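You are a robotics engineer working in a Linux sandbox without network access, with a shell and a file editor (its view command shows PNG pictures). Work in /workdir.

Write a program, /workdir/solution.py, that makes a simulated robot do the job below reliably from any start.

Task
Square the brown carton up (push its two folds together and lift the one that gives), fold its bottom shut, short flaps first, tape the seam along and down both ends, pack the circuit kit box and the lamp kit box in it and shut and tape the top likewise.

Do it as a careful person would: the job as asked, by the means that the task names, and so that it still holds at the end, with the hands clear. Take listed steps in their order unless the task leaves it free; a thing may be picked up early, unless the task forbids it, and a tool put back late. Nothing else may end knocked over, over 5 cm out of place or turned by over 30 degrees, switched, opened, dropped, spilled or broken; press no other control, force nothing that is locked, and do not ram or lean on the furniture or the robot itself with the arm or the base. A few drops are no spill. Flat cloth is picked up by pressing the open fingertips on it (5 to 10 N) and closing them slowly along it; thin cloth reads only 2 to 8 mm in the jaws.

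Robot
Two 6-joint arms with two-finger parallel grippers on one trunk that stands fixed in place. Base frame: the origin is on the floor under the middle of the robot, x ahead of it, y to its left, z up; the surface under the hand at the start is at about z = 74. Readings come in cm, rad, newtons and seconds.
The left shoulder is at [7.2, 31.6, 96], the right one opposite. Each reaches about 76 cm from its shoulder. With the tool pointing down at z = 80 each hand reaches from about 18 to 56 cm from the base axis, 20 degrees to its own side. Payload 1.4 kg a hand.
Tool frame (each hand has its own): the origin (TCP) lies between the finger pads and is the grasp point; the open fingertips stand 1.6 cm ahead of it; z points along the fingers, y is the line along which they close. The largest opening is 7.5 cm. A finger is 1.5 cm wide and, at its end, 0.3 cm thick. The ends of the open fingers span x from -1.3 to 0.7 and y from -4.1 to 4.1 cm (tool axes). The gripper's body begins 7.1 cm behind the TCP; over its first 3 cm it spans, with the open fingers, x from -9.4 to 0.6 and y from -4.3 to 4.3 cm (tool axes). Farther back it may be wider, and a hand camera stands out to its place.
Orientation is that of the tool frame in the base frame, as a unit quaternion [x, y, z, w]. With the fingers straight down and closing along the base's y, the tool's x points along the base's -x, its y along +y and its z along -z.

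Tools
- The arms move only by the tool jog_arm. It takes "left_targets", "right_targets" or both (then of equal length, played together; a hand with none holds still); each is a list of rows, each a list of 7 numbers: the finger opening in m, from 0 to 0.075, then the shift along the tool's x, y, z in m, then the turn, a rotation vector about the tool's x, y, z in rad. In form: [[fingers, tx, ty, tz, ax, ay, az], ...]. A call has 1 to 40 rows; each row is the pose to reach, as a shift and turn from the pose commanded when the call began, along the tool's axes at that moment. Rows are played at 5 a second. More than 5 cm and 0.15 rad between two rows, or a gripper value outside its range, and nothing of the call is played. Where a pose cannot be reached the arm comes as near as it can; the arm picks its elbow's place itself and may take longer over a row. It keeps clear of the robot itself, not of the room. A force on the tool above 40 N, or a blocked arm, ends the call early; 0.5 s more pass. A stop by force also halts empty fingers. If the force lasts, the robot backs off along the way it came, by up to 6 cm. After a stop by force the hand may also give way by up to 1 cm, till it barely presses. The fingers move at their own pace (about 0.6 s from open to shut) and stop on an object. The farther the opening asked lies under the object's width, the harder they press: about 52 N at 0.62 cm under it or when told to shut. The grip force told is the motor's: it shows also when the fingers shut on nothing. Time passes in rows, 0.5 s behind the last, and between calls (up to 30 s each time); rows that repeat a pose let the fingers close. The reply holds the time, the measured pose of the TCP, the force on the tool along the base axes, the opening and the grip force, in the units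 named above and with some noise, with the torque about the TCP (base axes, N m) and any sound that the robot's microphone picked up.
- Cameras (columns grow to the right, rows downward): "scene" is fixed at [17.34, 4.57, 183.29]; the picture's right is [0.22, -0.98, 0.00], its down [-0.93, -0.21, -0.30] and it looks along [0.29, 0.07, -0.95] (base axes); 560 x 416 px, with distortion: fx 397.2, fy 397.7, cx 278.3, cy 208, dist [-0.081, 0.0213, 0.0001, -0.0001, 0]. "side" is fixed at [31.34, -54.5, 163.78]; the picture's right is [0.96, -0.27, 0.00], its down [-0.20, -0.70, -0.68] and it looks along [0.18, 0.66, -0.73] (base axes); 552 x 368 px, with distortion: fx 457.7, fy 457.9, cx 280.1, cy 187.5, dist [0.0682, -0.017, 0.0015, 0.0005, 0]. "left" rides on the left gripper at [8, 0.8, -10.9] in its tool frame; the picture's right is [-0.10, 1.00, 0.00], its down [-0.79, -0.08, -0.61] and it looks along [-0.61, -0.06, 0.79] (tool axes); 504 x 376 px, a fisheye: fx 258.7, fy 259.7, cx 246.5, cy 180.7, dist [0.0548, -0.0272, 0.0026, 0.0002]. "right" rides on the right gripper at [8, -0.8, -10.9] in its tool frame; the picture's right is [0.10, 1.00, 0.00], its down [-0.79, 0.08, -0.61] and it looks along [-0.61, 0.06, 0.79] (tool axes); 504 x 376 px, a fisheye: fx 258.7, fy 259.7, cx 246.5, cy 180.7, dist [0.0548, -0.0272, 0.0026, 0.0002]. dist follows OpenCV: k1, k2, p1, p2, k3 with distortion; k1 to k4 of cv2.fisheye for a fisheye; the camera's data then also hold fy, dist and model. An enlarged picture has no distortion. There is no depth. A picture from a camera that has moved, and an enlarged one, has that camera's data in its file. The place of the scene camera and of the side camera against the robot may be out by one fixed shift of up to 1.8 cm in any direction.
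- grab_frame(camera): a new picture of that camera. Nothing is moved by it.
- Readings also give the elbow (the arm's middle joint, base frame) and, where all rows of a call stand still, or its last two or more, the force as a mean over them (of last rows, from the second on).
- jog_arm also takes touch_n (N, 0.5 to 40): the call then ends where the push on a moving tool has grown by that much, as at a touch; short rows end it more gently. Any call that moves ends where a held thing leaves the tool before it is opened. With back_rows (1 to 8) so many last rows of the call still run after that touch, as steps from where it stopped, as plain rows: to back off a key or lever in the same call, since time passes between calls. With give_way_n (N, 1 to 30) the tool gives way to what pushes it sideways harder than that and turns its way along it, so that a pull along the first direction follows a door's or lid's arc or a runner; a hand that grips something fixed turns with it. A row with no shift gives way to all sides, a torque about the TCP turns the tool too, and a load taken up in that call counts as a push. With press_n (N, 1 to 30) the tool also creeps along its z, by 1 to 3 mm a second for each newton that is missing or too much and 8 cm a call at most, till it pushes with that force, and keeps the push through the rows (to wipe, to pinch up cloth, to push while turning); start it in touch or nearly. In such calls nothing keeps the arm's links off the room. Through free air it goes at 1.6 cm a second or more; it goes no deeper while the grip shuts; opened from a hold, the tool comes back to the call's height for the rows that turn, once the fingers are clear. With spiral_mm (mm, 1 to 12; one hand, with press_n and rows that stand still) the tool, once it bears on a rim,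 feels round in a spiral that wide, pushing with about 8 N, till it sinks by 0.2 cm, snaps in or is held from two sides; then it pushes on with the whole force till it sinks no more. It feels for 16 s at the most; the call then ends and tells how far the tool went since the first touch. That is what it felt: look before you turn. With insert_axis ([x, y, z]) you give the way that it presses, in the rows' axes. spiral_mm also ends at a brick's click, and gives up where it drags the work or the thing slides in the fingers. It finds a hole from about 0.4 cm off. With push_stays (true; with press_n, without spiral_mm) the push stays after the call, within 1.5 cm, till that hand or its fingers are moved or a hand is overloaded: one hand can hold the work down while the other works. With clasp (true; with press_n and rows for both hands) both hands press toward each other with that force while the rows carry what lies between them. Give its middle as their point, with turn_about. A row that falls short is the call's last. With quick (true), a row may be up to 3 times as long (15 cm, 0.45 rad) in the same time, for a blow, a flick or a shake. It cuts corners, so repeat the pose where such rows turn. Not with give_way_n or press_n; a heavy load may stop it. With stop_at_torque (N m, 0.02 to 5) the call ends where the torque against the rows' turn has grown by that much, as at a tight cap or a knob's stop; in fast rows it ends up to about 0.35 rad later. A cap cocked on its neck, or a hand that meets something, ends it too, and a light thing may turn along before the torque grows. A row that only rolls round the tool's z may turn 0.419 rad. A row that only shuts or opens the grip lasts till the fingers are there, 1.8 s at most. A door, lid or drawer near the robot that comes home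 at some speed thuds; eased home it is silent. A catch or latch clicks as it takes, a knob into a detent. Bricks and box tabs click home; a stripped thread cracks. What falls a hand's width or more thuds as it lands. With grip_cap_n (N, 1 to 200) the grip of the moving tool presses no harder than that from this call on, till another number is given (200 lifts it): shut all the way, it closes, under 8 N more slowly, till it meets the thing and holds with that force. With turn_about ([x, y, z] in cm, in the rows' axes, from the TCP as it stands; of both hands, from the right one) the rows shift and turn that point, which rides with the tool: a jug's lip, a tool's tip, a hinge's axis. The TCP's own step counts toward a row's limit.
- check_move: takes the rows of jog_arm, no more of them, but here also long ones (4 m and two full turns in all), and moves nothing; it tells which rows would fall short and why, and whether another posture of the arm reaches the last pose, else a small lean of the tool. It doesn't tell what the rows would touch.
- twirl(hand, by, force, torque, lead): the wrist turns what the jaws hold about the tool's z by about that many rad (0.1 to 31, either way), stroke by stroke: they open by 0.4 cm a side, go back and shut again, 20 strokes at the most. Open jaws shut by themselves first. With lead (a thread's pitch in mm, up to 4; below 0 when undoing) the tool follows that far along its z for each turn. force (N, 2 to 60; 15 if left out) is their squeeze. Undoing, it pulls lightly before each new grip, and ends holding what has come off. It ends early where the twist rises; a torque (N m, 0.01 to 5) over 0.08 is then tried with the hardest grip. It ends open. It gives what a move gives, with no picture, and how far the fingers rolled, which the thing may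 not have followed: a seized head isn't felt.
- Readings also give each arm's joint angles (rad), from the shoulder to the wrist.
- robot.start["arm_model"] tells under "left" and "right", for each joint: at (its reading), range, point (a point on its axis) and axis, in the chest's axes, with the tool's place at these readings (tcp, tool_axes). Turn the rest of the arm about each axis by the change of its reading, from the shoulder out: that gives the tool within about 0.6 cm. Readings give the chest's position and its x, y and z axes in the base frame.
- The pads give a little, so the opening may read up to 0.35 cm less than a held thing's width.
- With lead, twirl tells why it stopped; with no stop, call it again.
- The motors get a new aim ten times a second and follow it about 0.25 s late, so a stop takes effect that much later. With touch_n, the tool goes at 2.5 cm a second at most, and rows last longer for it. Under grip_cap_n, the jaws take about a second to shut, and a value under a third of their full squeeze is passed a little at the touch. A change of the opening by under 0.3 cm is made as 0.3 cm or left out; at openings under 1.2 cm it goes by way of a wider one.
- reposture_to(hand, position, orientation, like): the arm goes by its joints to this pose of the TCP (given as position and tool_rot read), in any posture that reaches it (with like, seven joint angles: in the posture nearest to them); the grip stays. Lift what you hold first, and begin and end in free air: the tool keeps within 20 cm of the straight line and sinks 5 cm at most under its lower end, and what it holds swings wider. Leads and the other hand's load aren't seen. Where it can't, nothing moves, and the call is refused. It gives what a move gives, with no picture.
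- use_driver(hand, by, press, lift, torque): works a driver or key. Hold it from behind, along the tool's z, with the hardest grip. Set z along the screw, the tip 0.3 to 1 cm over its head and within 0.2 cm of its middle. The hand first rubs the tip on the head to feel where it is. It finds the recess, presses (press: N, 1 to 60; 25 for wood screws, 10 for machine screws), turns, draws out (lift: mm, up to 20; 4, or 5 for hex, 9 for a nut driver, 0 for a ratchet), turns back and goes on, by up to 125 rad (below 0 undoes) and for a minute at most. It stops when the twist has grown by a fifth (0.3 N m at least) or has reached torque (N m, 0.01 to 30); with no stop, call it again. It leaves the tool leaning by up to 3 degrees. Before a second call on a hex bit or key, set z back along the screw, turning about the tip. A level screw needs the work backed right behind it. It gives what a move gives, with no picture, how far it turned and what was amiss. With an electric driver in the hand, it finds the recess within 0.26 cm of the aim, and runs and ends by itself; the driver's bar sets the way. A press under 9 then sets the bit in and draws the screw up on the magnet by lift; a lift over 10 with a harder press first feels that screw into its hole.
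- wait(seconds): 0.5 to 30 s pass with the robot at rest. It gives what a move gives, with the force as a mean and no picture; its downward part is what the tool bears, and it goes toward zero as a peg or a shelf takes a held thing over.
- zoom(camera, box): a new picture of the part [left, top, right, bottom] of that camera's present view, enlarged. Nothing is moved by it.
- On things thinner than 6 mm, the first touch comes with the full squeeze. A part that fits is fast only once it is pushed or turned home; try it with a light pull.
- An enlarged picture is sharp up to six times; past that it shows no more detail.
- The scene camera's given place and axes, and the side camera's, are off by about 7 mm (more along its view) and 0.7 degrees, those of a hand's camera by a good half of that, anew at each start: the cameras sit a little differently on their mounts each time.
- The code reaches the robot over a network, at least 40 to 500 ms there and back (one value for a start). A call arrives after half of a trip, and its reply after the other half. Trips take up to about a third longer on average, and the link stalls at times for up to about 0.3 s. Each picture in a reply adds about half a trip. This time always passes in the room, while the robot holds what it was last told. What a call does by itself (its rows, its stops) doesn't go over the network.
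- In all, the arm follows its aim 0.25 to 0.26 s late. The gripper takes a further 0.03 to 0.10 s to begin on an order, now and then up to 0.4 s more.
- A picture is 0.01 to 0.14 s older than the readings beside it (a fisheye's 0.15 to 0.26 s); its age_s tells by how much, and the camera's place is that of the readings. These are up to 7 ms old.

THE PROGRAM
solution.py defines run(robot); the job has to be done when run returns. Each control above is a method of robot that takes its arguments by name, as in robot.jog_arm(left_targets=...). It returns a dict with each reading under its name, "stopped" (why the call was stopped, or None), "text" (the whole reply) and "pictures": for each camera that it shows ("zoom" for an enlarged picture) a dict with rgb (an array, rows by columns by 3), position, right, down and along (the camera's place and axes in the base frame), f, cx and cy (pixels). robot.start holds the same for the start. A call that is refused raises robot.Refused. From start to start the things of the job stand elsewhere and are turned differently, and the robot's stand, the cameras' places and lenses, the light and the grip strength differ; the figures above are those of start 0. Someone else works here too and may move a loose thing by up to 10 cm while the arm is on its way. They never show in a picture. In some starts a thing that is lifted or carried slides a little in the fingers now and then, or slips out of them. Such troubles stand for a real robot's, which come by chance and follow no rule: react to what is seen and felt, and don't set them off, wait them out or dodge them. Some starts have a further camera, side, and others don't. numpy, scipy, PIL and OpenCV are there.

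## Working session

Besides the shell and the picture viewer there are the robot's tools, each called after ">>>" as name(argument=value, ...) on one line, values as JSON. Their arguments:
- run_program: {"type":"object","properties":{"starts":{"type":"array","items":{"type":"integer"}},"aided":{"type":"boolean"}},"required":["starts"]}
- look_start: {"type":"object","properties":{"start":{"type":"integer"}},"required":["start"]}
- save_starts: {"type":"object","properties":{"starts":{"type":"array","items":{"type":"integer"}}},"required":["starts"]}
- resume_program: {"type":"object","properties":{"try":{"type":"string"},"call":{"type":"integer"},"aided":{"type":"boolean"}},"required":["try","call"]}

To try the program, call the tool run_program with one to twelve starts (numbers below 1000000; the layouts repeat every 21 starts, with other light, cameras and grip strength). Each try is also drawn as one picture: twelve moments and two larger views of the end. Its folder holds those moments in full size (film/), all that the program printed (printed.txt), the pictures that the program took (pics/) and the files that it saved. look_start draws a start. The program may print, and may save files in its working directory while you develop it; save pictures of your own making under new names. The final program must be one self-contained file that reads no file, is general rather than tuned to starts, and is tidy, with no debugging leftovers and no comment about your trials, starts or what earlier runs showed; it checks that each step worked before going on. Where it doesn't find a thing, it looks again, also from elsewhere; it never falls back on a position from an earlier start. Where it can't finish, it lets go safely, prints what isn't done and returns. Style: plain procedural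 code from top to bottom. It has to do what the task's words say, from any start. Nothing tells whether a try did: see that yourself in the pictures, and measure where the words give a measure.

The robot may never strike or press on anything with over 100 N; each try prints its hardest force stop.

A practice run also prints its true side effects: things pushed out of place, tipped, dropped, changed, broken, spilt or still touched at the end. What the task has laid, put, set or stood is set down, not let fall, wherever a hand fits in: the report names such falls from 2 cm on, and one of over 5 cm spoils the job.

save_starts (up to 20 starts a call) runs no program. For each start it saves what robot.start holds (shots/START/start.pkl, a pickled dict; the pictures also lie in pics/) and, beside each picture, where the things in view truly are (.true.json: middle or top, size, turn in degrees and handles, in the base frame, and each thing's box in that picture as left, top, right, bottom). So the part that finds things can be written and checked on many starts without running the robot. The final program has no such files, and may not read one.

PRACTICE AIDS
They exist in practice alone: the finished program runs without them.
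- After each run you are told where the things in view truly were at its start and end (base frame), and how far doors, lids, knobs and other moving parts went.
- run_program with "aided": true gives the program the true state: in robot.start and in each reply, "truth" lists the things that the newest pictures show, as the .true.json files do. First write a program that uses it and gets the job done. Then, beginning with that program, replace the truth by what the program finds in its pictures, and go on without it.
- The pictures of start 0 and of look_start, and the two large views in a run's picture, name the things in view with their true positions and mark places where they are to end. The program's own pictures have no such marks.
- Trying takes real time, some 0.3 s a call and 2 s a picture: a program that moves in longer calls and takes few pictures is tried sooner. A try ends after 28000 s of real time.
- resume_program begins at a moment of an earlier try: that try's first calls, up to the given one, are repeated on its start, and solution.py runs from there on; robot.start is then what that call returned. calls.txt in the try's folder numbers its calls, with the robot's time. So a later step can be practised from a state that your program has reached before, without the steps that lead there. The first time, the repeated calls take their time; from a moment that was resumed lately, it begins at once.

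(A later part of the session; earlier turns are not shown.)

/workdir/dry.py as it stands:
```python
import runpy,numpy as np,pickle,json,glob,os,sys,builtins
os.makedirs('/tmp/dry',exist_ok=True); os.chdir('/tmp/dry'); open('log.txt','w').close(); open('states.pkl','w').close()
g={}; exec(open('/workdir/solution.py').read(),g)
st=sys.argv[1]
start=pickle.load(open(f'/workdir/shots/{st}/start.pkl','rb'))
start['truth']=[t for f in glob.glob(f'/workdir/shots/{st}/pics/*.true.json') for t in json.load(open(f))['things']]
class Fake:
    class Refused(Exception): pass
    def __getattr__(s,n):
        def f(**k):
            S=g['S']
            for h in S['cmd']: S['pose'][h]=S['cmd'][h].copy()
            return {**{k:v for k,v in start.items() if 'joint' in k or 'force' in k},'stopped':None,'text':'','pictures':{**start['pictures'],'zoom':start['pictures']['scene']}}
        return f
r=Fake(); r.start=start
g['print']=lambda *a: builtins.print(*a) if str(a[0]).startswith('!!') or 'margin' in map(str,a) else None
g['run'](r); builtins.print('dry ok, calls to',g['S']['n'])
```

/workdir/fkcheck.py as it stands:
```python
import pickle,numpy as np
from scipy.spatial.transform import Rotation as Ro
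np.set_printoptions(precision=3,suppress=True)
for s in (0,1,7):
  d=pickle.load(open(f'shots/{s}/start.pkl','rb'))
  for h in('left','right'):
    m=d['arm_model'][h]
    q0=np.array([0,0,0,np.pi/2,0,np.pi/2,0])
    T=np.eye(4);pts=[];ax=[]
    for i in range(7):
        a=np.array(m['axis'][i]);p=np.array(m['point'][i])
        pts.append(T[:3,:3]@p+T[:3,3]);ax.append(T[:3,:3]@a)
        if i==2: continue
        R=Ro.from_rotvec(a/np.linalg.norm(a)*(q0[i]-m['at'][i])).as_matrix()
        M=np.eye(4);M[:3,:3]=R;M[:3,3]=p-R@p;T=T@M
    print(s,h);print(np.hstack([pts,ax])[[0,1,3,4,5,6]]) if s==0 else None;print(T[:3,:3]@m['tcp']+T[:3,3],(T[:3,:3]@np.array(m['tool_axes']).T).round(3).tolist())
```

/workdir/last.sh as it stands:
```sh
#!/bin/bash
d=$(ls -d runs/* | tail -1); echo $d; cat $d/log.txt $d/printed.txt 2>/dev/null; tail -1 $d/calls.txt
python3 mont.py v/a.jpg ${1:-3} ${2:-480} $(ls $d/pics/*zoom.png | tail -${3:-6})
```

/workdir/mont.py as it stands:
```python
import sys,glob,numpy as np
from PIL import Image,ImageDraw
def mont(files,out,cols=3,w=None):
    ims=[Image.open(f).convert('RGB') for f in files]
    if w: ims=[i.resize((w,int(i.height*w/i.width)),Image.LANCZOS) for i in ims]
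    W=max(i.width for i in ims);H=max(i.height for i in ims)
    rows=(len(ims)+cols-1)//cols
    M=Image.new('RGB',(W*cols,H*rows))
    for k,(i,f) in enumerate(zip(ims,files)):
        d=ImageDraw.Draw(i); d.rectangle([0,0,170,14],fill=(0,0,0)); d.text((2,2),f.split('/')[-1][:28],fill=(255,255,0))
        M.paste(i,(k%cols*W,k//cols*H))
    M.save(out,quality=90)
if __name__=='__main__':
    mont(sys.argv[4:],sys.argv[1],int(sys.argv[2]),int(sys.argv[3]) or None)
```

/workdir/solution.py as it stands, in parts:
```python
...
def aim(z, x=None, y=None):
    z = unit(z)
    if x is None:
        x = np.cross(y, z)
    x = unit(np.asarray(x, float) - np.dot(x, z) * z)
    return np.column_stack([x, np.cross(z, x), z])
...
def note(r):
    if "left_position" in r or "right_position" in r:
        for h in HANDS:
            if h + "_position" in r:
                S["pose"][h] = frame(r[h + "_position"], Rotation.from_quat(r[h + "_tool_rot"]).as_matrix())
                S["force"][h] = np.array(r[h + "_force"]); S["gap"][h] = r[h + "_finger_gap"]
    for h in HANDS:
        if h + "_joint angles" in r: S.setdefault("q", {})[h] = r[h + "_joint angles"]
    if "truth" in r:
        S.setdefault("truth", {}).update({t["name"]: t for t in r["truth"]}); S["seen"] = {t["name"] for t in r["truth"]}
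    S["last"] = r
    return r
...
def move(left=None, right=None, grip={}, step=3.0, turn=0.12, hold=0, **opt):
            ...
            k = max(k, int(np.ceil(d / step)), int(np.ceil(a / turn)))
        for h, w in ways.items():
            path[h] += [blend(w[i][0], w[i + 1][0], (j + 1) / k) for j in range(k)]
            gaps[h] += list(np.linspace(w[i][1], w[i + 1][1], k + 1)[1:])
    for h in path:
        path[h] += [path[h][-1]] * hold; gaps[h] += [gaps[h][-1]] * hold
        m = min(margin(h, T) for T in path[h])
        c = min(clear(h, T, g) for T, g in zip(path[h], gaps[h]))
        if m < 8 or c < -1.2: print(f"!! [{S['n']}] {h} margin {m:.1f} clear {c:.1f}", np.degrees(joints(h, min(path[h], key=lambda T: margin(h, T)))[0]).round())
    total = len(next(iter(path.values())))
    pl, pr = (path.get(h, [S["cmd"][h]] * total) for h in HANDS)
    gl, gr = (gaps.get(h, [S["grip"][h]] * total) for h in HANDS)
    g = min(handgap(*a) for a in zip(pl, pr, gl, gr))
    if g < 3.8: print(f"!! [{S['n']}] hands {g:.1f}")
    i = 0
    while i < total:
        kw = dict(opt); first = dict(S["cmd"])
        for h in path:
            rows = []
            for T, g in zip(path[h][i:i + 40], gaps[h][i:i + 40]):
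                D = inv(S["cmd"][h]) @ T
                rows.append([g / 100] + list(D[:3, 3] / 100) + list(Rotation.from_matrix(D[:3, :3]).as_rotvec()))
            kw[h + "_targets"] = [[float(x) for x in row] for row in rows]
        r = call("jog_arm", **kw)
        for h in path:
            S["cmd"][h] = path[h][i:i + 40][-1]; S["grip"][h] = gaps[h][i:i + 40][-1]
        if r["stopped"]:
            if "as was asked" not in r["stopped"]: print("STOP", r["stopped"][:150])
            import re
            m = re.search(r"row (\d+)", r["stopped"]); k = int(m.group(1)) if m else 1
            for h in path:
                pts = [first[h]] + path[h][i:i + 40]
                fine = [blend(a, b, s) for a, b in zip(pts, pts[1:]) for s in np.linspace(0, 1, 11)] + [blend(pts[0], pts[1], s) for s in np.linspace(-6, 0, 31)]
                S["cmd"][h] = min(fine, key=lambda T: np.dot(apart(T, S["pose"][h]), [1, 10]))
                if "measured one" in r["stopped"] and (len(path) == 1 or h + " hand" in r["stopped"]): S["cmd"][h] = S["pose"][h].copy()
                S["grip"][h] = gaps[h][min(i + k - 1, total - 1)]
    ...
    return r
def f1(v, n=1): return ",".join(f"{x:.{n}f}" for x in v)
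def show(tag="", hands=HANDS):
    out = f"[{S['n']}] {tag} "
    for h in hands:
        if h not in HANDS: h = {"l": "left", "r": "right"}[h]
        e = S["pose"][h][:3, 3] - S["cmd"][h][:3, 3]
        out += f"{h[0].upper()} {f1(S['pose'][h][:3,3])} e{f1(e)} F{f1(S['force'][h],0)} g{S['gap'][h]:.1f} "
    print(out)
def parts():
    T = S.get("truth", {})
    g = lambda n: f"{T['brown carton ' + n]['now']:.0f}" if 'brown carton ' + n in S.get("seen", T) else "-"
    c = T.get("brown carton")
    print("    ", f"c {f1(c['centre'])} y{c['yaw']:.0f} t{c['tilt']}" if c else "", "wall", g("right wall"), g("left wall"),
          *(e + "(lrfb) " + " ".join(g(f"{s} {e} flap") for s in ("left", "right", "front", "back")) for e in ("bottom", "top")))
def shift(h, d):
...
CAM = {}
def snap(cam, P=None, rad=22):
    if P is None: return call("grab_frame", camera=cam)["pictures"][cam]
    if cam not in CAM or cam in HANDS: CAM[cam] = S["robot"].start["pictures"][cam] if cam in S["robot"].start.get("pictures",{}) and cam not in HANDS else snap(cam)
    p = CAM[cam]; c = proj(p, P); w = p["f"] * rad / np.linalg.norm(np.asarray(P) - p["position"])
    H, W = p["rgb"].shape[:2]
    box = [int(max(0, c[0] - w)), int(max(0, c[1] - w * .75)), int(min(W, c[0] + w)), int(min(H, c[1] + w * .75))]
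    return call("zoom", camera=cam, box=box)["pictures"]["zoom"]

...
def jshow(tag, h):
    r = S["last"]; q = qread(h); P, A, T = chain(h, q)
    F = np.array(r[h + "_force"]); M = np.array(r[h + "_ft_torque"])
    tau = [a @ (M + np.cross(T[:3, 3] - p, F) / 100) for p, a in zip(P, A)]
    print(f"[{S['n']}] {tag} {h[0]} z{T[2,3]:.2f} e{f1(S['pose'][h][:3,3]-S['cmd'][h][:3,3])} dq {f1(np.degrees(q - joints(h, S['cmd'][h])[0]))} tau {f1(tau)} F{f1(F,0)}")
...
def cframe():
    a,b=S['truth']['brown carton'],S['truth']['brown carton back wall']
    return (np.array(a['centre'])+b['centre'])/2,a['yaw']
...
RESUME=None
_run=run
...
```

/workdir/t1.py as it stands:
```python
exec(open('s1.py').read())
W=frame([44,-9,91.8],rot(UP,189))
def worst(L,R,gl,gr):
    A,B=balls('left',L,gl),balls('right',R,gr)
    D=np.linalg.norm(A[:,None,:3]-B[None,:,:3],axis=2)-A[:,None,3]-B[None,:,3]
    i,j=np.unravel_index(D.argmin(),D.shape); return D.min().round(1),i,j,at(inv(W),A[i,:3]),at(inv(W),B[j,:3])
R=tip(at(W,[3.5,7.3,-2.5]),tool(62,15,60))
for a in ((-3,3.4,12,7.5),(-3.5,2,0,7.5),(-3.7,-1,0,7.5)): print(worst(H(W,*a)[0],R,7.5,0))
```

View /workdir/v/a.jpg

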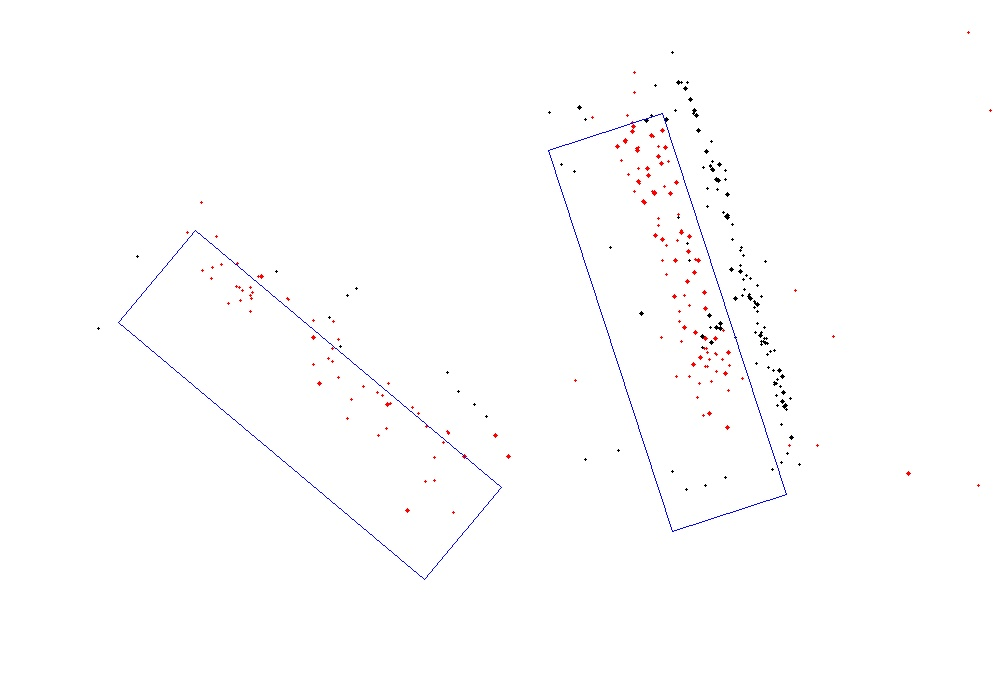

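```bash
cd /workdir && mkdir -p old && mv e?.py e1?.py e2[0-5].py fkcheck.py t1.py old/ && cp -r src old/src && cat > src/kin.py <<'P'
import re

import cv2
import numpy as np
from scipy.spatial.transform import Rotation

# All lengths are in cm. Poses are 4 x 4 matrices in the base frame.
HANDS = ("left", "right")
UP = np.array([0.0, 0.0, 1.0])
TABLE = 74.0
BASE = {"left": np.array([6.0, 30.0, 96.0]), "right": np.array([6.0, -30.0, 96.0])}
WRIST = np.array([-4.4, 0.0, -16.63])
TOOL0 = np.array([[0.0, 0, 1], [0, 1, 0], [-1, 0, 0]])
LOW = np.array([-2.58, -1.536, 0.035, -1.536, -1.536, -2.059])
HIGH = np.array([2.58, 2.059, 3.054, 1.536, 1.536, 2.059])
STIFF = np.array([300.0, 500.0, 300.0, 40.0, 15.0, 15.0])
FLEX = np.radians([0.0, 0.04, 0.035, 0.3, 0.2, 2.5])


# ---------------------------------------------------------------- geometry

def unit(v):
    return np.asarray(v, float) / np.linalg.norm(v)


def cross(a, b):
    return np.array([a[1] * b[2] - a[2] * b[1], a[2] * b[0] - a[0] * b[2], a[0] * b[1] - a[1] * b[0]])


def spin(axis, rad):
    c, s = np.cos(rad), np.sin(rad)
    return np.array([[[1, 0, 0], [0, c, -s], [0, s, c]], [[c, 0, s], [0, 1, 0], [-s, 0, c]], [[c, -s, 0], [s, c, 0], [0, 0, 1]]]["xyz".index(axis)])


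def rot(axis, deg):
    return spin(axis, np.radians(deg))


def frame(p, R=np.eye(3)):
    T = np.eye(4)
    T[:3, :3], T[:3, 3] = R, p
    return T


def twist(v):
    """The pose of a shift and a rotation vector."""
    return frame(v[:3], cv2.Rodrigues(np.array(v[3:6], float))[0])


def turn_of(R):
    return Rotation.from_matrix(R[:3, :3]).as_rotvec()


def at(T, p):
    return np.asarray(p, float) @ T[:3, :3].T + T[:3, 3]


def inv(T):
    return frame(-T[:3, 3] @ T[:3, :3], T[:3, :3].T)


def blend(A, B, s):
    R = A[:3, :3] @ cv2.Rodrigues(s * turn_of(inv(A) @ B))[0]
    return frame(A[:3, 3] + s * (B[:3, 3] - A[:3, 3]), R)


def apart(A, B):
    cosine = (np.trace(A[:3, :3].T @ B[:3, :3]) - 1) / 2
    return np.linalg.norm(A[:3, 3] - B[:3, 3]), np.arccos(np.clip(cosine, -1, 1))


def tool(heading, down, roll=0.0):
    """Fingers along a compass heading and pitched down; at roll 0 the jaws are level and the camera is underneath."""
    return rot("z", heading) @ rot("y", down) @ rot("x", roll) @ TOOL0


def tip(point, R, spot=(-0.3, 0.0, 1.6)):
    """The tool pose that puts a spot of the tool (the fingertips if none is named) at a point."""
    return frame(np.asarray(point, float) - R @ spot, R)


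# ---------------------------------------------------------------- arm model

def chain(hand, q):
    """Points on the six joint axes, the axes and the tool pose, for joint angles q."""
    R1 = spin("z", q[0])
    R2 = R1 @ spin("y", q[1])
    R3 = R2 @ spin("y", q[2] - np.pi / 2)
    R4 = R3 @ spin("y", q[3])
    R5 = R4 @ spin("z", q[4])
    R = R5 @ spin("x", q[5]) @ TOOL0
    shoulder = BASE[hand] + 2 * R1[:, 0]
    elbow = shoulder + 26.4 * R2[:, 2]
    cuff = elbow + R3 @ [24.5, 0, 6]
    wrist = cuff + 7.4 * R4[:, 0]
    points = np.array([BASE[hand], shoulder, elbow, cuff, wrist, wrist])
    axes = np.array([UP, R1[:, 1], R1[:, 1], R1[:, 1], R4[:, 2], R5[:, 0]])
    return points, axes, frame(wrist - R @ WRIST, R)


def joints(hand, T):
    """Joint angles for a tool pose, and the reach to spare."""
    w = at(T, WRIST) - BASE[hand]
    a1 = np.arctan2(w[1], w[0])
    M = spin("z", -a1) @ T[:3, :3] @ TOOL0.T
    a5 = np.arcsin(np.clip(M[1, 0], -1, 1))
    pitch = np.arctan2(-M[2, 0], M[0, 0])
    a6 = np.arctan2(-M[1, 2], M[1, 1])
    r = np.hypot(w[0], w[1]) - 2.0 - 7.4 * np.cos(pitch)
    h = w[2] + 7.4 * np.sin(pitch)
    d = np.hypot(r, h)
    upper, fore = 26.4, np.hypot(24.5, 6.0)
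    bend = np.arccos(np.clip((d * d - upper * upper - fore * fore) / (2 * upper * fore), -1, 1))
    a2 = np.arctan2(r, h) - np.arctan2(fore * np.sin(bend), upper + fore * np.cos(bend))
    a3 = bend + np.arctan2(6.0, 24.5)
    a4 = (pitch - (a2 + a3 - np.pi / 2) + np.pi) % (2 * np.pi) - np.pi
    return np.array([a1, a2, a3, a4, a5, a6]), upper + fore - d


def torques(points, axes, force, point):
    """Joint torques (N m) of a force (N) at a point."""
    return np.einsum("ij,ij->i", axes, np.cross(point - points, force)) / 100


def droop(hand, q):
    """How far the arm's own weight bends each joint behind its reading."""
    P, A, T = chain(hand, q)
    masses = [((P[1] + P[2]) / 2, 1.2), ((P[2] + P[3]) / 2, 1.0), ((P[3] + P[4]) / 2, 0.45), (P[4] + 3 * A[5], 0.4), (at(T, [-4, 0, -9]), 0.7)]
    return FLEX * sum(torques(P, A, -9.8 * kg * UP, p) * (np.arange(6) <= link + 1) for link, (p, kg) in enumerate(masses))


ARM = {hand: {"zero": np.zeros(6), "stand": np.eye(4), "mount": np.eye(4)} for hand in HANDS}


def true_pose(hand, q):
    """Where the tool is when the joints read q."""
    return ARM[hand]["stand"] @ chain(hand, q + ARM[hand]["zero"] + droop(hand, q))[2]


def reading_for(hand, T):
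    """What the joints read when the tool is at T, and the reach to spare."""
    q, spare = joints(hand, inv(ARM[hand]["stand"]) @ T)
    q = q - ARM[hand]["zero"]
    return q - droop(hand, q), spare


def margin(hand, T):
    """Room to the nearest joint limit in degrees; a centimetre of spare reach counts as 5."""
    q, spare = joints(hand, inv(ARM[hand]["stand"]) @ T)
    q = q - ARM[hand]["zero"]
    return min(np.degrees(min((q - LOW).min(), (HIGH - q).min())), 5 * spare)


def swing(hand, A, B, n=8):
    """Poses from A to B with the joints turning evenly."""
    a, b = reading_for(hand, A)[0], reading_for(hand, B)[0]
    return [true_pose(hand, a + s * (b - a)) for s in np.linspace(0, 1, n + 1)[1:-1]] + [B]


def balls(hand, T, gap):
    """The hand, its camera and the forearm as rows of x, y, z and radius."""
    finger = [(-0.3, 1.0, 0.6), (-0.6, -0.5, 0.8), (-0.3, -2.5, 0.9), (-2.2, -2.5, 0.9), (-0.5, -5, 1.1), (-3, -5, 1.1),
              (-5, -5.5, 1.1), (-8.3, -7.3, 1.1), (-4.4, -7.3, 1.1), (-0.5, -7.3, 1.1)]
    side = 0.8 if hand == "left" else -0.8
    B = [[x, s * (gap / 2 + r - 0.4), z, r] for s in (-1, 1) for x, z, r in finger]
    B += [[x, y, -8.8, 1.5] for x in (-8, -4.4, -0.8) for y in (-2.9, 0, 2.9)]
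    B += [[-4.4, 0, z, 3.2] for z in (-12, -16, -19.5)]
    B = np.array(B + [[2, side, -11.3, 0.7], [5, side, -11.3, 0.7], [8.6, side, -11.4, 1.7]])
    B[:, :3] = at(T, B[:, :3])
    P, A, _ = chain(hand, joints(hand, T)[0])
    arm = [[*(P[4] + 6 * A[4]), 3.5], [*P[3], 4.0]] + [[*(P[3] + s * (P[2] - P[3])), 3.8] for s in (0.25, 0.5, 0.75, 1)]
    return np.vstack([B, arm])


def gap_to(B, box, half):
    """Distance from each ball to a box with that pose and those half sizes."""
    q = np.abs(at(inv(box), B[:, :3])) - half
    return np.linalg.norm(np.maximum(q, 0), axis=1) + np.minimum(q.max(1), 0) - B[:, 3]


def hand_gap(left, right, left_gap=0.0, right_gap=0.0):
    A, B = balls("left", left, left_gap), balls("right", right, right_gap)
    return (np.linalg.norm(A[:, None, :3] - B[None, :, :3], axis=2) - A[:, None, 3] - B[None, :, 3]).min()


BEAM = (frame([3, 0, 85]), np.array([13.5, 44, 4.5]))


def clear(hand, T, gap, boxes=()):
    """Room between an arm and the table, the robot's own beam and the given boxes."""
    B = balls(hand, T, gap)
    return min([(B[:, 2] - B[:, 3] - TABLE).min()] + [gap_to(B, *box).min() for box in [BEAM, *boxes]])

P
cat > src/motion.py <<'P'

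# ---------------------------------------------------------------- moving

STATE = {}


def note(reply):
    """Keep the readings of a reply."""
    for hand, arm in ARM.items():
        if hand + "_position" in reply:
            arm["read"] = frame(reply[hand + "_position"], Rotation.from_quat(reply[hand + "_tool_rot"]).as_matrix())
            arm["q"] = joints(hand, arm["read"])[0]
            arm["pose"] = true_pose(hand, arm["q"])
            arm["force"] = np.array(reply[hand + "_force"])
            arm["gap"] = reply[hand + "_finger_gap"]
    return reply


def call(name, **arguments):
    return note(getattr(STATE["robot"], name)(**arguments))


def adopt(hand):
    """Take the measured pose as the commanded one."""
    arm = ARM[hand]
    arm.update(sent=arm["read"], aim=arm["pose"], trim=np.zeros(6))


def resync(hand, T=None):
    """Give the controller an absolute pose, so that what it was told last is known again."""
    arm = ARM[hand]
    T = arm["pose"] if T is None else T
    sent = chain(hand, reading_for(hand, T)[0])[2]
    call("reposture_to", hand=hand, position=sent[:3, 3].tolist(), orientation=Rotation.from_matrix(sent[:3, :3]).as_quat().tolist())
    arm.update(sent=sent, aim=T, trim=np.zeros(6))


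def lead(hand, T, force, spot=(0.0, 0.0, 1.6)):
    """How far each soft joint has to be told beyond its place for a spot of the tool to exert a force."""
    P, A, _ = chain(hand, joints(hand, T)[0])
    return torques(P, A, np.asarray(force, float), at(T, spot)) / STIFF


def move(left=None, right=None, step=3.0, turn=0.12, hold=0, **options):
    """Move one hand or both through waypoints; tell why the move was stopped, if it was.

    A waypoint is a pose, (pose, opening) or (pose, opening, trim); trim is a lead for each joint and stays as it is if
    it is None. The hands reach their n-th waypoints together.
    """
    ways = {hand: way if isinstance(way, list) else [way] for hand, way in zip(HANDS, (left, right)) if way is not None}
    count = max(map(len, ways.values()))
    knots = {}
    for hand, way in ways.items():
        arm = ARM[hand]
        knots[hand] = [(arm["aim"], arm["grip"], arm["trim"])]
        for point in way + way[-1:] * (count - len(way)):
            point = point if isinstance(point, tuple) else (point,)
            pose, grip, trim = point + (None, np.zeros(6))[len(point) - 1:]
            knots[hand].append((pose, knots[hand][-1][1] if grip is None else grip, knots[hand][-1][2] if trim is None else trim))
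    path = {hand: [] for hand in ways}
    for i in range(count):
        parts = 1
        for hand, k in knots.items():
            far, angle = apart(k[i][0], k[i + 1][0])
            more = np.abs(k[i][2] - k[i + 1][2]) @ [50, 50, 40, 25, 18, 5]
            parts = max(parts, int(np.ceil((far + more / 2) / step)), int(np.ceil((angle + more / 25) / turn)))
        for hand, k in knots.items():
            for s in np.arange(1, parts + 1) / parts:
                pose = blend(k[i][0], k[i + 1][0], s)
                grip, trim = (k[i][j] + s * (k[i + 1][j] - k[i][j]) for j in (1, 2))
                path[hand].append({"aim": pose, "grip": grip, "trim": trim, "sent": chain(hand, reading_for(hand, pose)[0] + trim)[2]})
    for rows in path.values():
        rows += rows[-1:] * hold
    return play(path, options)


def play(path, options):
    """Send the rows of a path, in as many calls as it takes."""
    done, total = 0, len(next(iter(path.values())))
    while done < total:
        targets, first = {}, {hand: {key: ARM[hand][key] for key in rows[0]} for hand, rows in path.items()}
        for hand, rows in path.items():
            steps = [(row["grip"], inv(ARM[hand]["sent"]) @ row["sent"]) for row in rows[done:done + 40]]
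            targets[hand + "_targets"] = [[float(np.clip(grip, 0, 7.5)) / 100, *(D[:3, 3] / 100).tolist(), *turn_of(D).tolist()] for grip, D in steps]
        stopped = call("jog_arm", **targets, **options)["stopped"]
        if not stopped:
            done = min(done + 40, total)
            for hand, rows in path.items():
                ARM[hand].update(rows[done - 1])
            continue
        found = re.search(r"row (\d+)", stopped)
        reached = min(done + (int(found.group(1)) if found else 1), total)
        for hand, rows in path.items():
            arm = ARM[hand]
            line = [first[hand]] + rows[done:reached]
            passed = [blend(a["sent"], b["sent"], s) for a, b in zip(line, line[1:]) for s in np.linspace(0, 1, 6)]
            sent = min(passed, key=lambda T: np.dot(apart(T, arm["read"]), [1, 10]))
            if "measured one" in stopped and (len(path) == 1 or hand + " hand" in stopped):
                sent = arm["read"]
            arm.update(sent=sent, aim=true_pose(hand, joints(hand, sent)[0]), trim=np.zeros(6), grip=rows[reached - 1]["grip"])
        if "held thing left" not in stopped:
            return stopped
        done = reached
    return None


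def miss(hand):
    """How far the tool is from its aim."""
    return ARM[hand]["pose"][:3, 3] - ARM[hand]["aim"][:3, 3]


def settle(*hands, rounds=3, within=0.12, gain=1.0, most=0.2):
    """Lead the joints on until the tools are at their aims."""
    for _ in range(rounds):
        ways = {}
        for hand in hands:
            arm = ARM[hand]
            if np.dot(apart(arm["pose"], arm["aim"]), [1, 5]) > within:
                trim = arm["trim"] + gain * (reading_for(hand, arm["aim"])[0] - arm["q"])
                ways[hand] = (arm["aim"], None, np.clip(trim, -most, most))
        if not ways or move(**ways, step=1.0, hold=1):
            break


def shifted(hand, by):
    return frame(by) @ ARM[hand]["aim"]

P
cat > src/dev.py <<'P'
import time, pickle, builtins
np.set_printoptions(precision=2, suppress=True, linewidth=150)
LOG = open("log.txt", "a")
def print(*a): builtins.print(*a, file=LOG, flush=True)
S = STATE; CAM = {}
def f1(v, n=1): return ",".join(f"{x:.{n}f}" for x in v)
def cal2():
    for h, off, tilt, sh in (("left", (-1.56,-0.23,-1.01,-4.36,1.24,-2.18), (-.12,.51), (-.1,.41,.15)), ("right", (-1.19,0.43,-0.27,-2.32,0.63,3.18), (.04,-.51), (.1,-.41,-.15))):
        ARM[h]["zero"] = np.radians(off)
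        ARM[h]["stand"] = frame([0,0,.2], rot("z", 1.1)) @ frame(BASE[h] + sh, rot("x", tilt[0]) @ rot("y", tilt[1])) @ frame(-BASE[h])
def seen(r):
    if "truth" in r: S.setdefault("truth", {}).update({t["name"]: t for t in r["truth"]}); S["seen"] = {t["name"] for t in r["truth"]}
    S["last"] = r
def begin(robot):
    S.update(robot=robot, n=0, mem={}); cal2(); note(robot.start); seen(robot.start)
    for h in HANDS: adopt(h); ARM[h]["grip"] = 7.5
    if RESUME:
        import base64
        st = pickle.loads(base64.b64decode(RESUME)); CAM.update(st.pop("cams", {}))
        if "cmd" in st:
            for h in HANDS: ARM[h].update(sent=st["cmd"][h], aim=true_pose(h, joints(h, st["cmd"][h])[0]), grip=st["grip"][h])
        else:
            for h in HANDS: ARM[h].update(st["arm"][h])
        S.update({k: v for k, v in st.items() if k not in ("cmd", "grip", "arm")})
def record():
    with open("states.pkl", "ab") as f:
        pickle.dump({**{k: v for k, v in S.items() if k not in ("robot", "last")}, "arm": ARM, "cams": {c: {**p, "rgb": np.zeros(p["rgb"].shape[:2] + (0,))} for c, p in CAM.items()}}, f)
_call, _play, _note = call, play, note
def call(name, **kw):
    record(); S["n"] += 1
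    r = _call(name, **kw); seen(r)
    for h in HANDS:
        if h + "_ft_torque" in r: ARM[h]["torque"] = np.array(r[h + "_ft_torque"])
    if r.get("stopped") and "as was asked" not in r["stopped"]: print(f"[{S['n']}] STOP", r["stopped"][:150])
    return r
def play(path, options):
    for h, rows in path.items():
        m = min(margin(h, r["aim"]) for r in rows); c = min(clear(h, r["aim"], r["grip"]) for r in rows)
        if m < 8 or c < -1.2: print(f"!! [{S['n']}] {h} margin {m:.1f} clear {c:.1f}", np.degrees(reading_for(h, min((r["aim"] for r in rows), key=lambda T: margin(h, T)))[0]).round())
    n = len(next(iter(path.values())))
    g = min(hand_gap(a["sent"], b["sent"], a["grip"], b["grip"]) for a, b in zip(*(path.get(h, [ARM[h]] * n) for h in HANDS)))
    if g < 3.8: print(f"!! [{S['n']}] hands {g:.1f}")
    return _play(path, options)
def show(tag="", hands=HANDS):
    out = f"[{S['n']}] {tag} "
    for h in hands:
        h = {"l": "left", "r": "right"}.get(h, h); a = ARM[h]
        out += f"{h[0].upper()} {f1(a['pose'][:3,3])} e{f1(miss(h))}/{np.degrees(apart(a['pose'],a['aim'])[1]):.0f} F{f1(a['force'],0)} g{a['gap']:.1f} "
    print(out)
def parts():
    T = S.get("truth", {})
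    g = lambda n: f"{T['brown carton ' + n]['now']:.0f}" if 'brown carton ' + n in S.get("seen", T) else "-"
    c = T.get("brown carton")
    print("    ", f"c {f1(cframe()[0])} y{c['yaw']:.0f} t{c['tilt']}" if c else "", "wall", g("right wall"), g("left wall"),
          *(e + "(lrfb) " + " ".join(g(f"{s} {e} flap") for s in ("left", "right", "front", "back")) for e in ("bottom", "top")))
def proj(p, P):
    d = np.asarray(P, float) - p["position"]
    return np.array([p["cx"] + p["f"] * (d @ p["right"]) / (d @ p["along"]), p["cy"] + p["f"] * (d @ p["down"]) / (d @ p["along"])])
def snap(cam, P=None, rad=22):
    if P is None: return call("grab_frame", camera=cam)["pictures"][cam]
    if cam not in CAM or cam in HANDS: CAM[cam] = S["robot"].start["pictures"][cam] if cam in S["robot"].start.get("pictures",{}) and cam not in HANDS else snap(cam)
    p = CAM[cam]; c = proj(p, P); w = p["f"] * rad / np.linalg.norm(np.asarray(P) - p["position"])
    H, W = p["rgb"].shape[:2]
    box = [int(max(0, c[0] - w)), int(max(0, c[1] - w * .75)), int(min(W, c[0] + w)), int(min(H, c[1] + w * .75))]
    return call("zoom", camera=cam, box=box)["pictures"]["zoom"]
def aimed(z, x):
    z = unit(z); x = unit(np.asarray(x, float) - np.dot(x, z) * z); return np.column_stack([x, np.cross(z, x), z])
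def cam_pose(hand, eye, target, roll=0.0):
    s = 1 if hand == "left" else -1
    C = frame([8, 0.8 * s, -10.9], aimed([-0.61, -0.06 * s, 0.79], [-0.1 * s, 1, 0]))
    z = unit(np.asarray(target, float) - eye)
    return frame(eye, aimed(z, np.cross(UP, z)) @ rot("z", roll)) @ inv(C)
def thing(n):
    t=S['truth'][n]; return frame(t['centre'],rot("z",t['yaw'])),np.array(t['size'])/2
def cframe():
    a,b=S['truth']['brown carton'],S['truth']['brown carton back wall']
    return (np.array(a['centre'])+b['centre'])/2,a['yaw']
def work(z,yaw0):
    c,y=cframe(); y+=180*round((yaw0-y)/180)
    return frame([c[0],c[1],z],rot("z",y))
def ang(n): return S['truth']['brown carton '+n]['now']
def report(tag,h,Ts,gap=0,obst=()):
    print(tag,h[0],'margin',round(min(margin(h,T) for T in Ts)),'clear',round(min(clear(h,T,gap,obst) for T in Ts),1))
P
cat > mk.sh <<'E'
#!/bin/bash
python3 - "$@" <<'P'
import sys,pickle,base64,os
a=sys.argv[1:]; res=None
if len(a)>1:
    with open(a[1]+'/states.pkl','rb') as f:
        while True:
            try: st=pickle.load(f)
            except EOFError: break
            if st['n']==int(a[2]): res=base64.b64encode(pickle.dumps(st)).decode()
    assert res
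src=''.join(open('src/'+f).read() for f in open('src/ORDER').read().split())+open(a[0]).read()
src+=f'\nRESUME={res!r}\n_run=run\ndef run(robot):\n    try: _run(robot)\n    finally: record()\n'
compile(src,'solution.py','exec'); open('solution.py','w').write(src)
P
st=${2##*start}; [ -z "$NODRY" ] && timeout 300 python3 dry.py ${st:-${ST:-2}} 2>&1 | tail -${DN:-25}
E
echo kin.py motion.py dev.py steps.py > src/ORDER
cat > s1.py <<'E'
import os
_src=''.join(open('/workdir/src/'+f).read() for f in open('/workdir/src/ORDER').read().split()); os.chdir('/tmp'); exec(_src)
import builtins; print=builtins.print
def states(d):
    out={}
    with open('/workdir/'+d+'/states.pkl','rb') as f:
        while True:
            try: st=pickle.load(f); out[st['n']]=st
            except EOFError: return out
E
python3 - <<'P'
s=open('/workdir/dry.py').read()
s=s.replace("""            S=g['S']
            for h in S['cmd']: S['pose'][h]=S['cmd'][h].copy()
            return {**{k:v for k,v in start.items() if 'joint' in k or 'force' in k},""","""            out={}
            for h,a in g['ARM'].items():
                T=a['sent']
                if h+'_targets' in k:
                    rows=np.array([[0]*7]+k[h+'_targets']); Ds=[g['twist'](np.r_[r[1:4]*100,r[4:]]) for r in rows]; T=T@Ds[-1]
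                    for A,B in zip(Ds,Ds[1:]):
                        d,an=g['apart'](A,B)
                        if d>5 or an>.15: builtins.print('!! row too long',g['S']['n'],h,round(d,1),round(an,2))
                out.update({h+'_position':T[:3,3],h+'_tool_rot':g['Rotation'].from_matrix(T[:3,:3]).as_quat(),h+'_finger_gap':a['grip']})
            return {**out,**{k:v for k,v in start.items() if 'joint' in k or 'force' in k},""")
open('/workdir/dry.py','w').write(s)
P
cat > src/steps.py <<'P'
def gun_at(W,s,h,lean,side=0):
    l=np.radians(lean)
    return W@frame([s,side,h],aimed([0,1,0],[-np.sin(l),0,-np.cos(l)]))
def gun_grasp(p,flip=0,along=-19.5): return frame([along,3.6,0],tool(0,p,180*flip))
def fold_long(W,W2):
    def A(W,s,h,b,g,x0): return (W@tip([s,7.45-x0,h],rot("x",b)@tool(180,60),np.array([.6,g/2+.15,1.6])),g)
    def B(s,y,h,p=55): return W@tip([s,y,h],tool(8,p),np.array([.6,0,1.6]))
    move(left=[B(-9,-2,6),B(-6,-2,4)],right=[A(W,13,5,30,7.5,1.3),A(W,7,4,30,7.5,1.3)],hold=1)
    move(left=B(-6,-2,-.3),right=A(W,6,-.8,30,7.5,1.3),step=1,hold=2); show('down'); parts()
    move(right=[A(W,6,h,b,g,x) for h,b,g,x in ((-.8,38,5.5,.8),(-.8,46,3.5,.5),(-.5,48,2.0,.4),(-.2,48,1.3,.4),(0,48,0,.3))],turn=.04,hold=3); show('b'); parts()
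    G=inv(W)@ARM['right']['aim']
    move(left=[B(-9,-2,4),B(-16,-2,8),frame([42,22,W[2,3]+8],tool(-60,35))])
    move(right=[blend(W,W2,s)@G for s in np.linspace(0,1,6)],hold=2); settle('right'); show('yawed','r'); snap('scene',W2[:3,3],26); parts()
    W=W2
    def K(s,y,h): return tip(at(W,[s,y,h]),tool(-75,10,-90))
    move(left=[K(5,-14,0),K(5,-9,-2.5)]); move(left=K(5,-7.2,-2.5),step=1,hold=1)
    def O(a,r,b,g,dz=0,s=6):
        a=np.radians(a)
        return (W@tip([s,7.6-r*np.sin(a)+.2*np.cos(a),.2+r*np.cos(a)+.2*np.sin(a)+dz],rot("x",b)@tool(180,60),np.array([.6,-g/2,1.6])),g)
    move(right=[O(50,.5,48,1.2),O(52,1.5,48,2.2),O(56,4.3,48,2.4)],step=.7,hold=1); show('up'); parts()
    move(right=[O(66,4.3,30,3.8),O(76,4.3,10,5)],step=1,turn=.06,hold=1); show('unrolled'); parts()
    move(right=[O(90,4.5,0,5),O(90,4.5,-8,5,-.8)],step=.5,turn=.06,hold=2); show('A down','r'); parts()
    R0=ARM['right']['aim']
    def K(s,y,h): return tip(at(W,[s,y,h]),tool(58,22,60))
    move(right=[frame(W[:3,:3]@[0,2,4])@R0,frame(W[:3,:3]@[0,5,8])@R0,(K(5,13,4),0),K(3.5,10,-3.5),K(3.5,7.3,-3.5)],left=[shifted('left',W[:3,:3]@[0,-4,2]),frame([38,14,W[2,3]+8],tool(-40,35,-30))],hold=1); show('block'); parts()
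    move(left=[H(W,-10.5,11,15,7.5),H(W,-10.5,5,15,7.5)],hold=1)
    move(left=[H(W,-6,5,15,7.5),H(W,-4,4.3,15,7.5),H(W,-3,3.4,12,7.5)],step=1,hold=2); show('B45'); parts()
    move(left=[H(W,-3.4,2,0,7.5)],step=.7,hold=2); settle('left',rounds=1); show('both'); parts()
    move(left=[H(W,-3.4,.5,0,7.5)+(None,)],step=.7,hold=2)
    for i in range(3): settle('left',rounds=1); show('down'); parts()
    move(right=[K(5,12,-2),K(4,18,6)],hold=1); show('alone'); parts(); snap('scene',W[:3,3],22); snap('side',W[:3,3],22)
def H(W,y,h,b,g,s=3.5): return (W@tip([s,y,h],rot("x",b)@tool(160,50),np.array([.6,g/2,1.6])),g)
Q=gun_grasp(55)
def take_gun():
    g=S['truth']['red tape gun']; G=frame(g['centre'],rot("z",g['yaw']))@frame([14.15,-5.2,0]); S['mem']['gun']=G
    P=G@Q
    move(right=[(frame(UP*12)@P,5),frame(UP*4)@P]); move(right=P,step=1,hold=2); settle('right')
    move(right=(P,0,None),hold=4); show('grip','r')
    move(right=frame(UP*10)@P,step=1.5)
def gun_true(W):
    g=S['truth']['red tape gun']; c,h=(at(inv(W),p) for p in (g['centre'],g['handles'][0]))
    d=h-c; l=np.degrees(np.arctan2(d[0],d[2]))-9.8; G=gun_at(np.eye(4),0,0,l)
    r=c-at(G,[-14.15,5.2,0]); r[1]=c[1]-d[1]*14.15/9.3
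    m=inv(W)@ARM['right']['pose']@inv(Q)
    return f'roller true {f1(r)} l{l:.0f} read {f1(m[:3,3])} l{np.degrees(np.arctan2(-m[0,0],-m[2,0])):.0f}'
P
cat > e26.py <<'P'
def run(robot):
    begin(robot); snap('scene'); S['truth']['brown carton'].update(centre=[33.4,-.6,86.6],yaw=-93); S['truth']['brown carton back wall'].update(centre=[48.7,-1.9,86.6])
    W2=frame([43,-9,91.8],rot("z",189))
    fold_long(work(91.8,270),W2)
P
./mk.sh e26.py runs/023_start2 100
```

```text
dry ok, calls to 120
```

>>> resume_program(try="runs/023_start2", call=100, aided=true)

```text
start 2: the program ran to its end; ended at 249 s after 27 calls; force stops 0; side effects: carton back bottom is still touched; carton front bottom is still touched; picture: runs/037_start2/film.png
truly, at the start (base frame, cm): brown carton middle [48.0, 4.7, 74.2], turned -104.0 degrees; circuit kit box middle [49.1, 32.3, 77.2], turned 18.0 degrees; brown carton inside top [43.6, 5.8, 81.8], turned -104.0 degrees; lamp kit box middle [45.8, 46.6, 77.2], turned -130.0 degrees; red tape gun middle [54.0, -29.7, 76.9], turned 16.0 degrees; brown carton right bottom flap middle [35.2, -11.1, 74.4], turned to -0.0 degrees (shut 90.0, open 0.0); brown carton right wall middle [43.4, -13.2, 74.4], turned to 2.0 degrees (shut 90.0, open 0.0); brown carton back bottom flap middle [35.7, -7.6, 75.1], turned to 0.0 degrees (shut 90.0, open 0.0); brown carton back wall middle [44.3, -9.8, 75.1], turned to 178.0 degrees (shut 90.0, open 0.0); brown carton back top flap middle [52.9, -12.0, 75.1], turned to 0.0 degrees (shut 90.0, open 0.0); scrap tray middle [56.5, -63.0, 75.5], turned -90.0 degrees
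truly, at the end (base frame, cm): brown carton middle [42.8, -13.6, 86.6], turned 169.0 degrees; circuit kit box middle [49.1, 32.3, 77.2], turned 18.0 degrees; lamp kit box middle [45.8, 46.6, 77.2], turned -130.0 degrees; brown carton back bottom flap middle [39.9, -27.7, 95.2], turned to 16.7 degrees (shut 90.0, open 0.0); brown carton front bottom flap middle [42.7, -14.1, 95.5], turned to 5.9 degrees (shut 90.0, open 0.0); brown carton right bottom flap middle [34.0, -19.7, 91.9], turned to 80.3 degrees (shut 90.0, open 0.0); brown carton back wall middle [39.7, -28.7, 86.5], turned to 90.1 degrees (shut 90.0, open 0.0); brown carton right wall middle [30.3, -19.0, 86.5], turned to 89.9 degrees (shut 90.0, open 0.0); brown carton left bottom flap middle [48.5, -22.7, 91.9], turned to 80.3 degrees (shut 90.0, open 0.0); brown carton left wall middle [52.2, -23.4, 86.6], turned to 89.9 degrees (shut 90.0, open 0.0); brown carton front top flap middle [42.9, -13.1, 77.7], turned to -7.5 degrees (shut 90.0, open 0.0); brown carton right top flap middle [30.3, -18.9, 78.1], turned to 0.3 degrees (shut 90.0, open 0.0); brown carton back top flap middle [39.9, -27.9, 77.7], turned to 11.8 degrees (shut 90.0, open 0.0); brown carton left top flap middle [52.2, -23.3, 78.1], turned to 1.1 degrees (shut 90.0, open 0.0); red tape gun middle [54.7, -31.5, 76.9], turned 20.0 degrees; scrap tray middle [56.5, -63.0, 75.5], turned -90.0 degrees
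truly, parts that move: brown carton right bottom flap turns from 90 (shut) to 0 (open) degrees: -0 at the start, -0 to 95.2 on the way, 80.3 at the end; brown carton right wall turns from 90 (shut) to 0 (open) degrees: 2 at the start, 2 to 89.9 on the way, 89.9 at the end; brown carton back bottom flap turns from 90 (shut) to 0 (open) degrees: 0 at the start, -1.4 to 50 on the way, 16.7 at the end; brown carton back wall turns from 90 (shut) to 0 (open) degrees: 178 at the start, 90.1 to 178 on the way, 90.1 at the end; brown carton back top flap turns from 90 (shut) to 0 (open) degrees: 0 at the start, -1.5 to 11.8 on the way, 11.8 at the end; brown carton left bottom flap turns from 90 (shut) to 0 (open) degrees: 62.9 at the start, 62.9 to 86 on the way, 80.3 at the end; brown carton left wall turns from 90 (shut) to 0 (open) degrees: 88.1 at the start, 87.4 to 89.9 on the way, 89.9 at the end; brown carton front bottom flap turns from 90 (shut) to 0 (open) degrees: -1.1 at the start, -1.1 to 16.8 on the way, 5.9 at the end
```

```bash
cd /workdir && ./last.sh 3 500 3
```

```text
runs/037_start2
[103] down L 39.0,5.6,94.4 e-0.3,0.3,1.2/2 F3,4,21 g0.0 R 49.8,-7.9,94.2 e0.4,0.0,-0.2/1 F-1,-0,3 g7.5 
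     c 41.1,-1.2,86.6 y-93 t90 wall 88 88 bottom(lrfb) 76 95 -1 -1 top(lrfb) 0 0 -0 2
[104] b L 39.2,5.4,93.7 e-0.1,0.1,0.5/2 F0,0,2 g0.0 R 47.3,-7.5,93.4 e0.6,0.4,0.4/2 F1,-1,4 g0.3 
     c 40.8,-1.1,86.7 y-93 t89 wall 89 89 bottom(lrfb) 86 88 -0 48 top(lrfb) 0 0 1 1
[109] yawed R 37.8,-16.1,93.4 e0.1,-0.2,0.3/1 F1,-2,7 g0.2 
     c 41.9,-10.2,86.8 y-172 t90 wall 89 89 bottom(lrfb) 86 88 -0 49 top(lrfb) 0 0 1 0
[113] up L 35.9,-1.0,89.9 e-0.4,0.3,0.3/2 F-1,5,3 g0.0 R 37.4,-13.2,95.4 e0.3,-1.2,0.5/5 F-1,-10,1 g2.2 
     c 42.0,-9.6,87.6 y-169 t83 wall 87 87 bottom(lrfb) 84 92 -0 45 top(lrfb) 0 0 -1 -0
[114] unrolled L 35.9,-1.0,89.9 e-0.3,0.2,0.3/1 F-2,3,2 g0.0 R 37.0,-13.3,94.6 e0.1,-2.6,0.1/9 F0,0,8 g4.9 
     c 41.8,-9.7,86.6 y-172 t90 wall 87 87 bottom(lrfb) 82 88 -0 37 top(lrfb) 0 0 6 -0
[115] A down R 38.0,-14.5,93.5 e1.1,-3.7,0.1/13 F-2,-6,19 g4.9 
     c 41.8,-9.5,86.6 y-172 t90 wall 87 87 bottom(lrfb) 83 88 -0 38 top(lrfb) 0 0 4 -0
[116] block L 38.2,14.2,99.9 e0.2,0.2,0.1/2 F2,0,-2 g0.0 R 39.5,-18.1,88.3 e-0.2,-0.1,-0.4/1 F1,-1,0 g0.0 
     c 41.5,-7.8,86.6 y-174 t90 wall 87 87 bottom(lrfb) 79 88 -0 26 top(lrfb) 0 0 1 -2
[118] B45 L 38.6,-6.7,98.0 e0.9,3.1,0.5/7 F-5,14,6 g7.5 R 40.3,-18.7,88.1 e0.7,-0.8,-0.7/3 F1,-6,1 g0.0 
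     c 42.8,-9.7,86.6 y-180 t90 wall 90 90 bottom(lrfb) 79 81 14 16 top(lrfb) 0 0 0 3
[120] both L 38.4,-7.2,95.9 e0.7,2.5,0.5/7 F1,17,12 g7.5 R 40.5,-18.9,88.0 e0.8,-1.0,-0.8/3 F1,-9,0 g0.0 
     c 42.8,-9.9,86.6 y-180 t90 wall 90 90 bottom(lrfb) 80 80 16 16 top(lrfb) 0 0 -1 4
!! [120] hands 3.1
!! [121] hands 1.8
[122] down L 38.1,-7.4,94.2 e0.4,2.4,0.3/7 F0,15,21 g7.5 R 40.8,-19.3,87.7 e1.1,-1.4,-1.1/5 F-2,-12,1 g0.0 
     c 42.8,-10.5,86.6 y-180 t90 wall 90 90 bottom(lrfb) 80 80 16 16 top(lrfb) 0 0 -5 8
!! [122] hands 0.7
[123] down L 38.2,-7.6,94.1 e0.4,2.1,0.2/7 F-2,17,25 g7.5 R 40.8,-19.4,87.7 e1.2,-1.5,-1.1/5 F-3,-16,1 g0.0 
     c 42.8,-10.5,86.6 y-180 t90 wall 90 90 bottom(lrfb) 80 80 17 16 top(lrfb) 0 0 -6 9
!! [123] hands 0.6
[124] down L 38.2,-7.7,94.0 e0.5,2.0,0.1/7 F-6,25,23 g7.5 R 40.8,-19.5,87.7 e1.2,-1.6,-1.1/5 F-3,-17,2 g0.0 
     c 42.8,-10.7,86.6 y-180 t90 wall 90 90 bottom(lrfb) 80 80 17 17 top(lrfb) 0 0 -6 10
!! [124] hands 1.6
[125] alone L 38.3,-15.7,95.5 e0.6,-6.0,1.6/17 F1,4,11 g7.5 R 41.3,-28.7,97.8 e0.4,-0.1,-0.4/2 F-4,4,-1 g0.0 
     c 41.2,-21.1,86.5 y169 t90 wall 90 90 bottom(lrfb) 80 80 6 17 top(lrfb) 1 0 -8 12
127 248.5 s zoom
```

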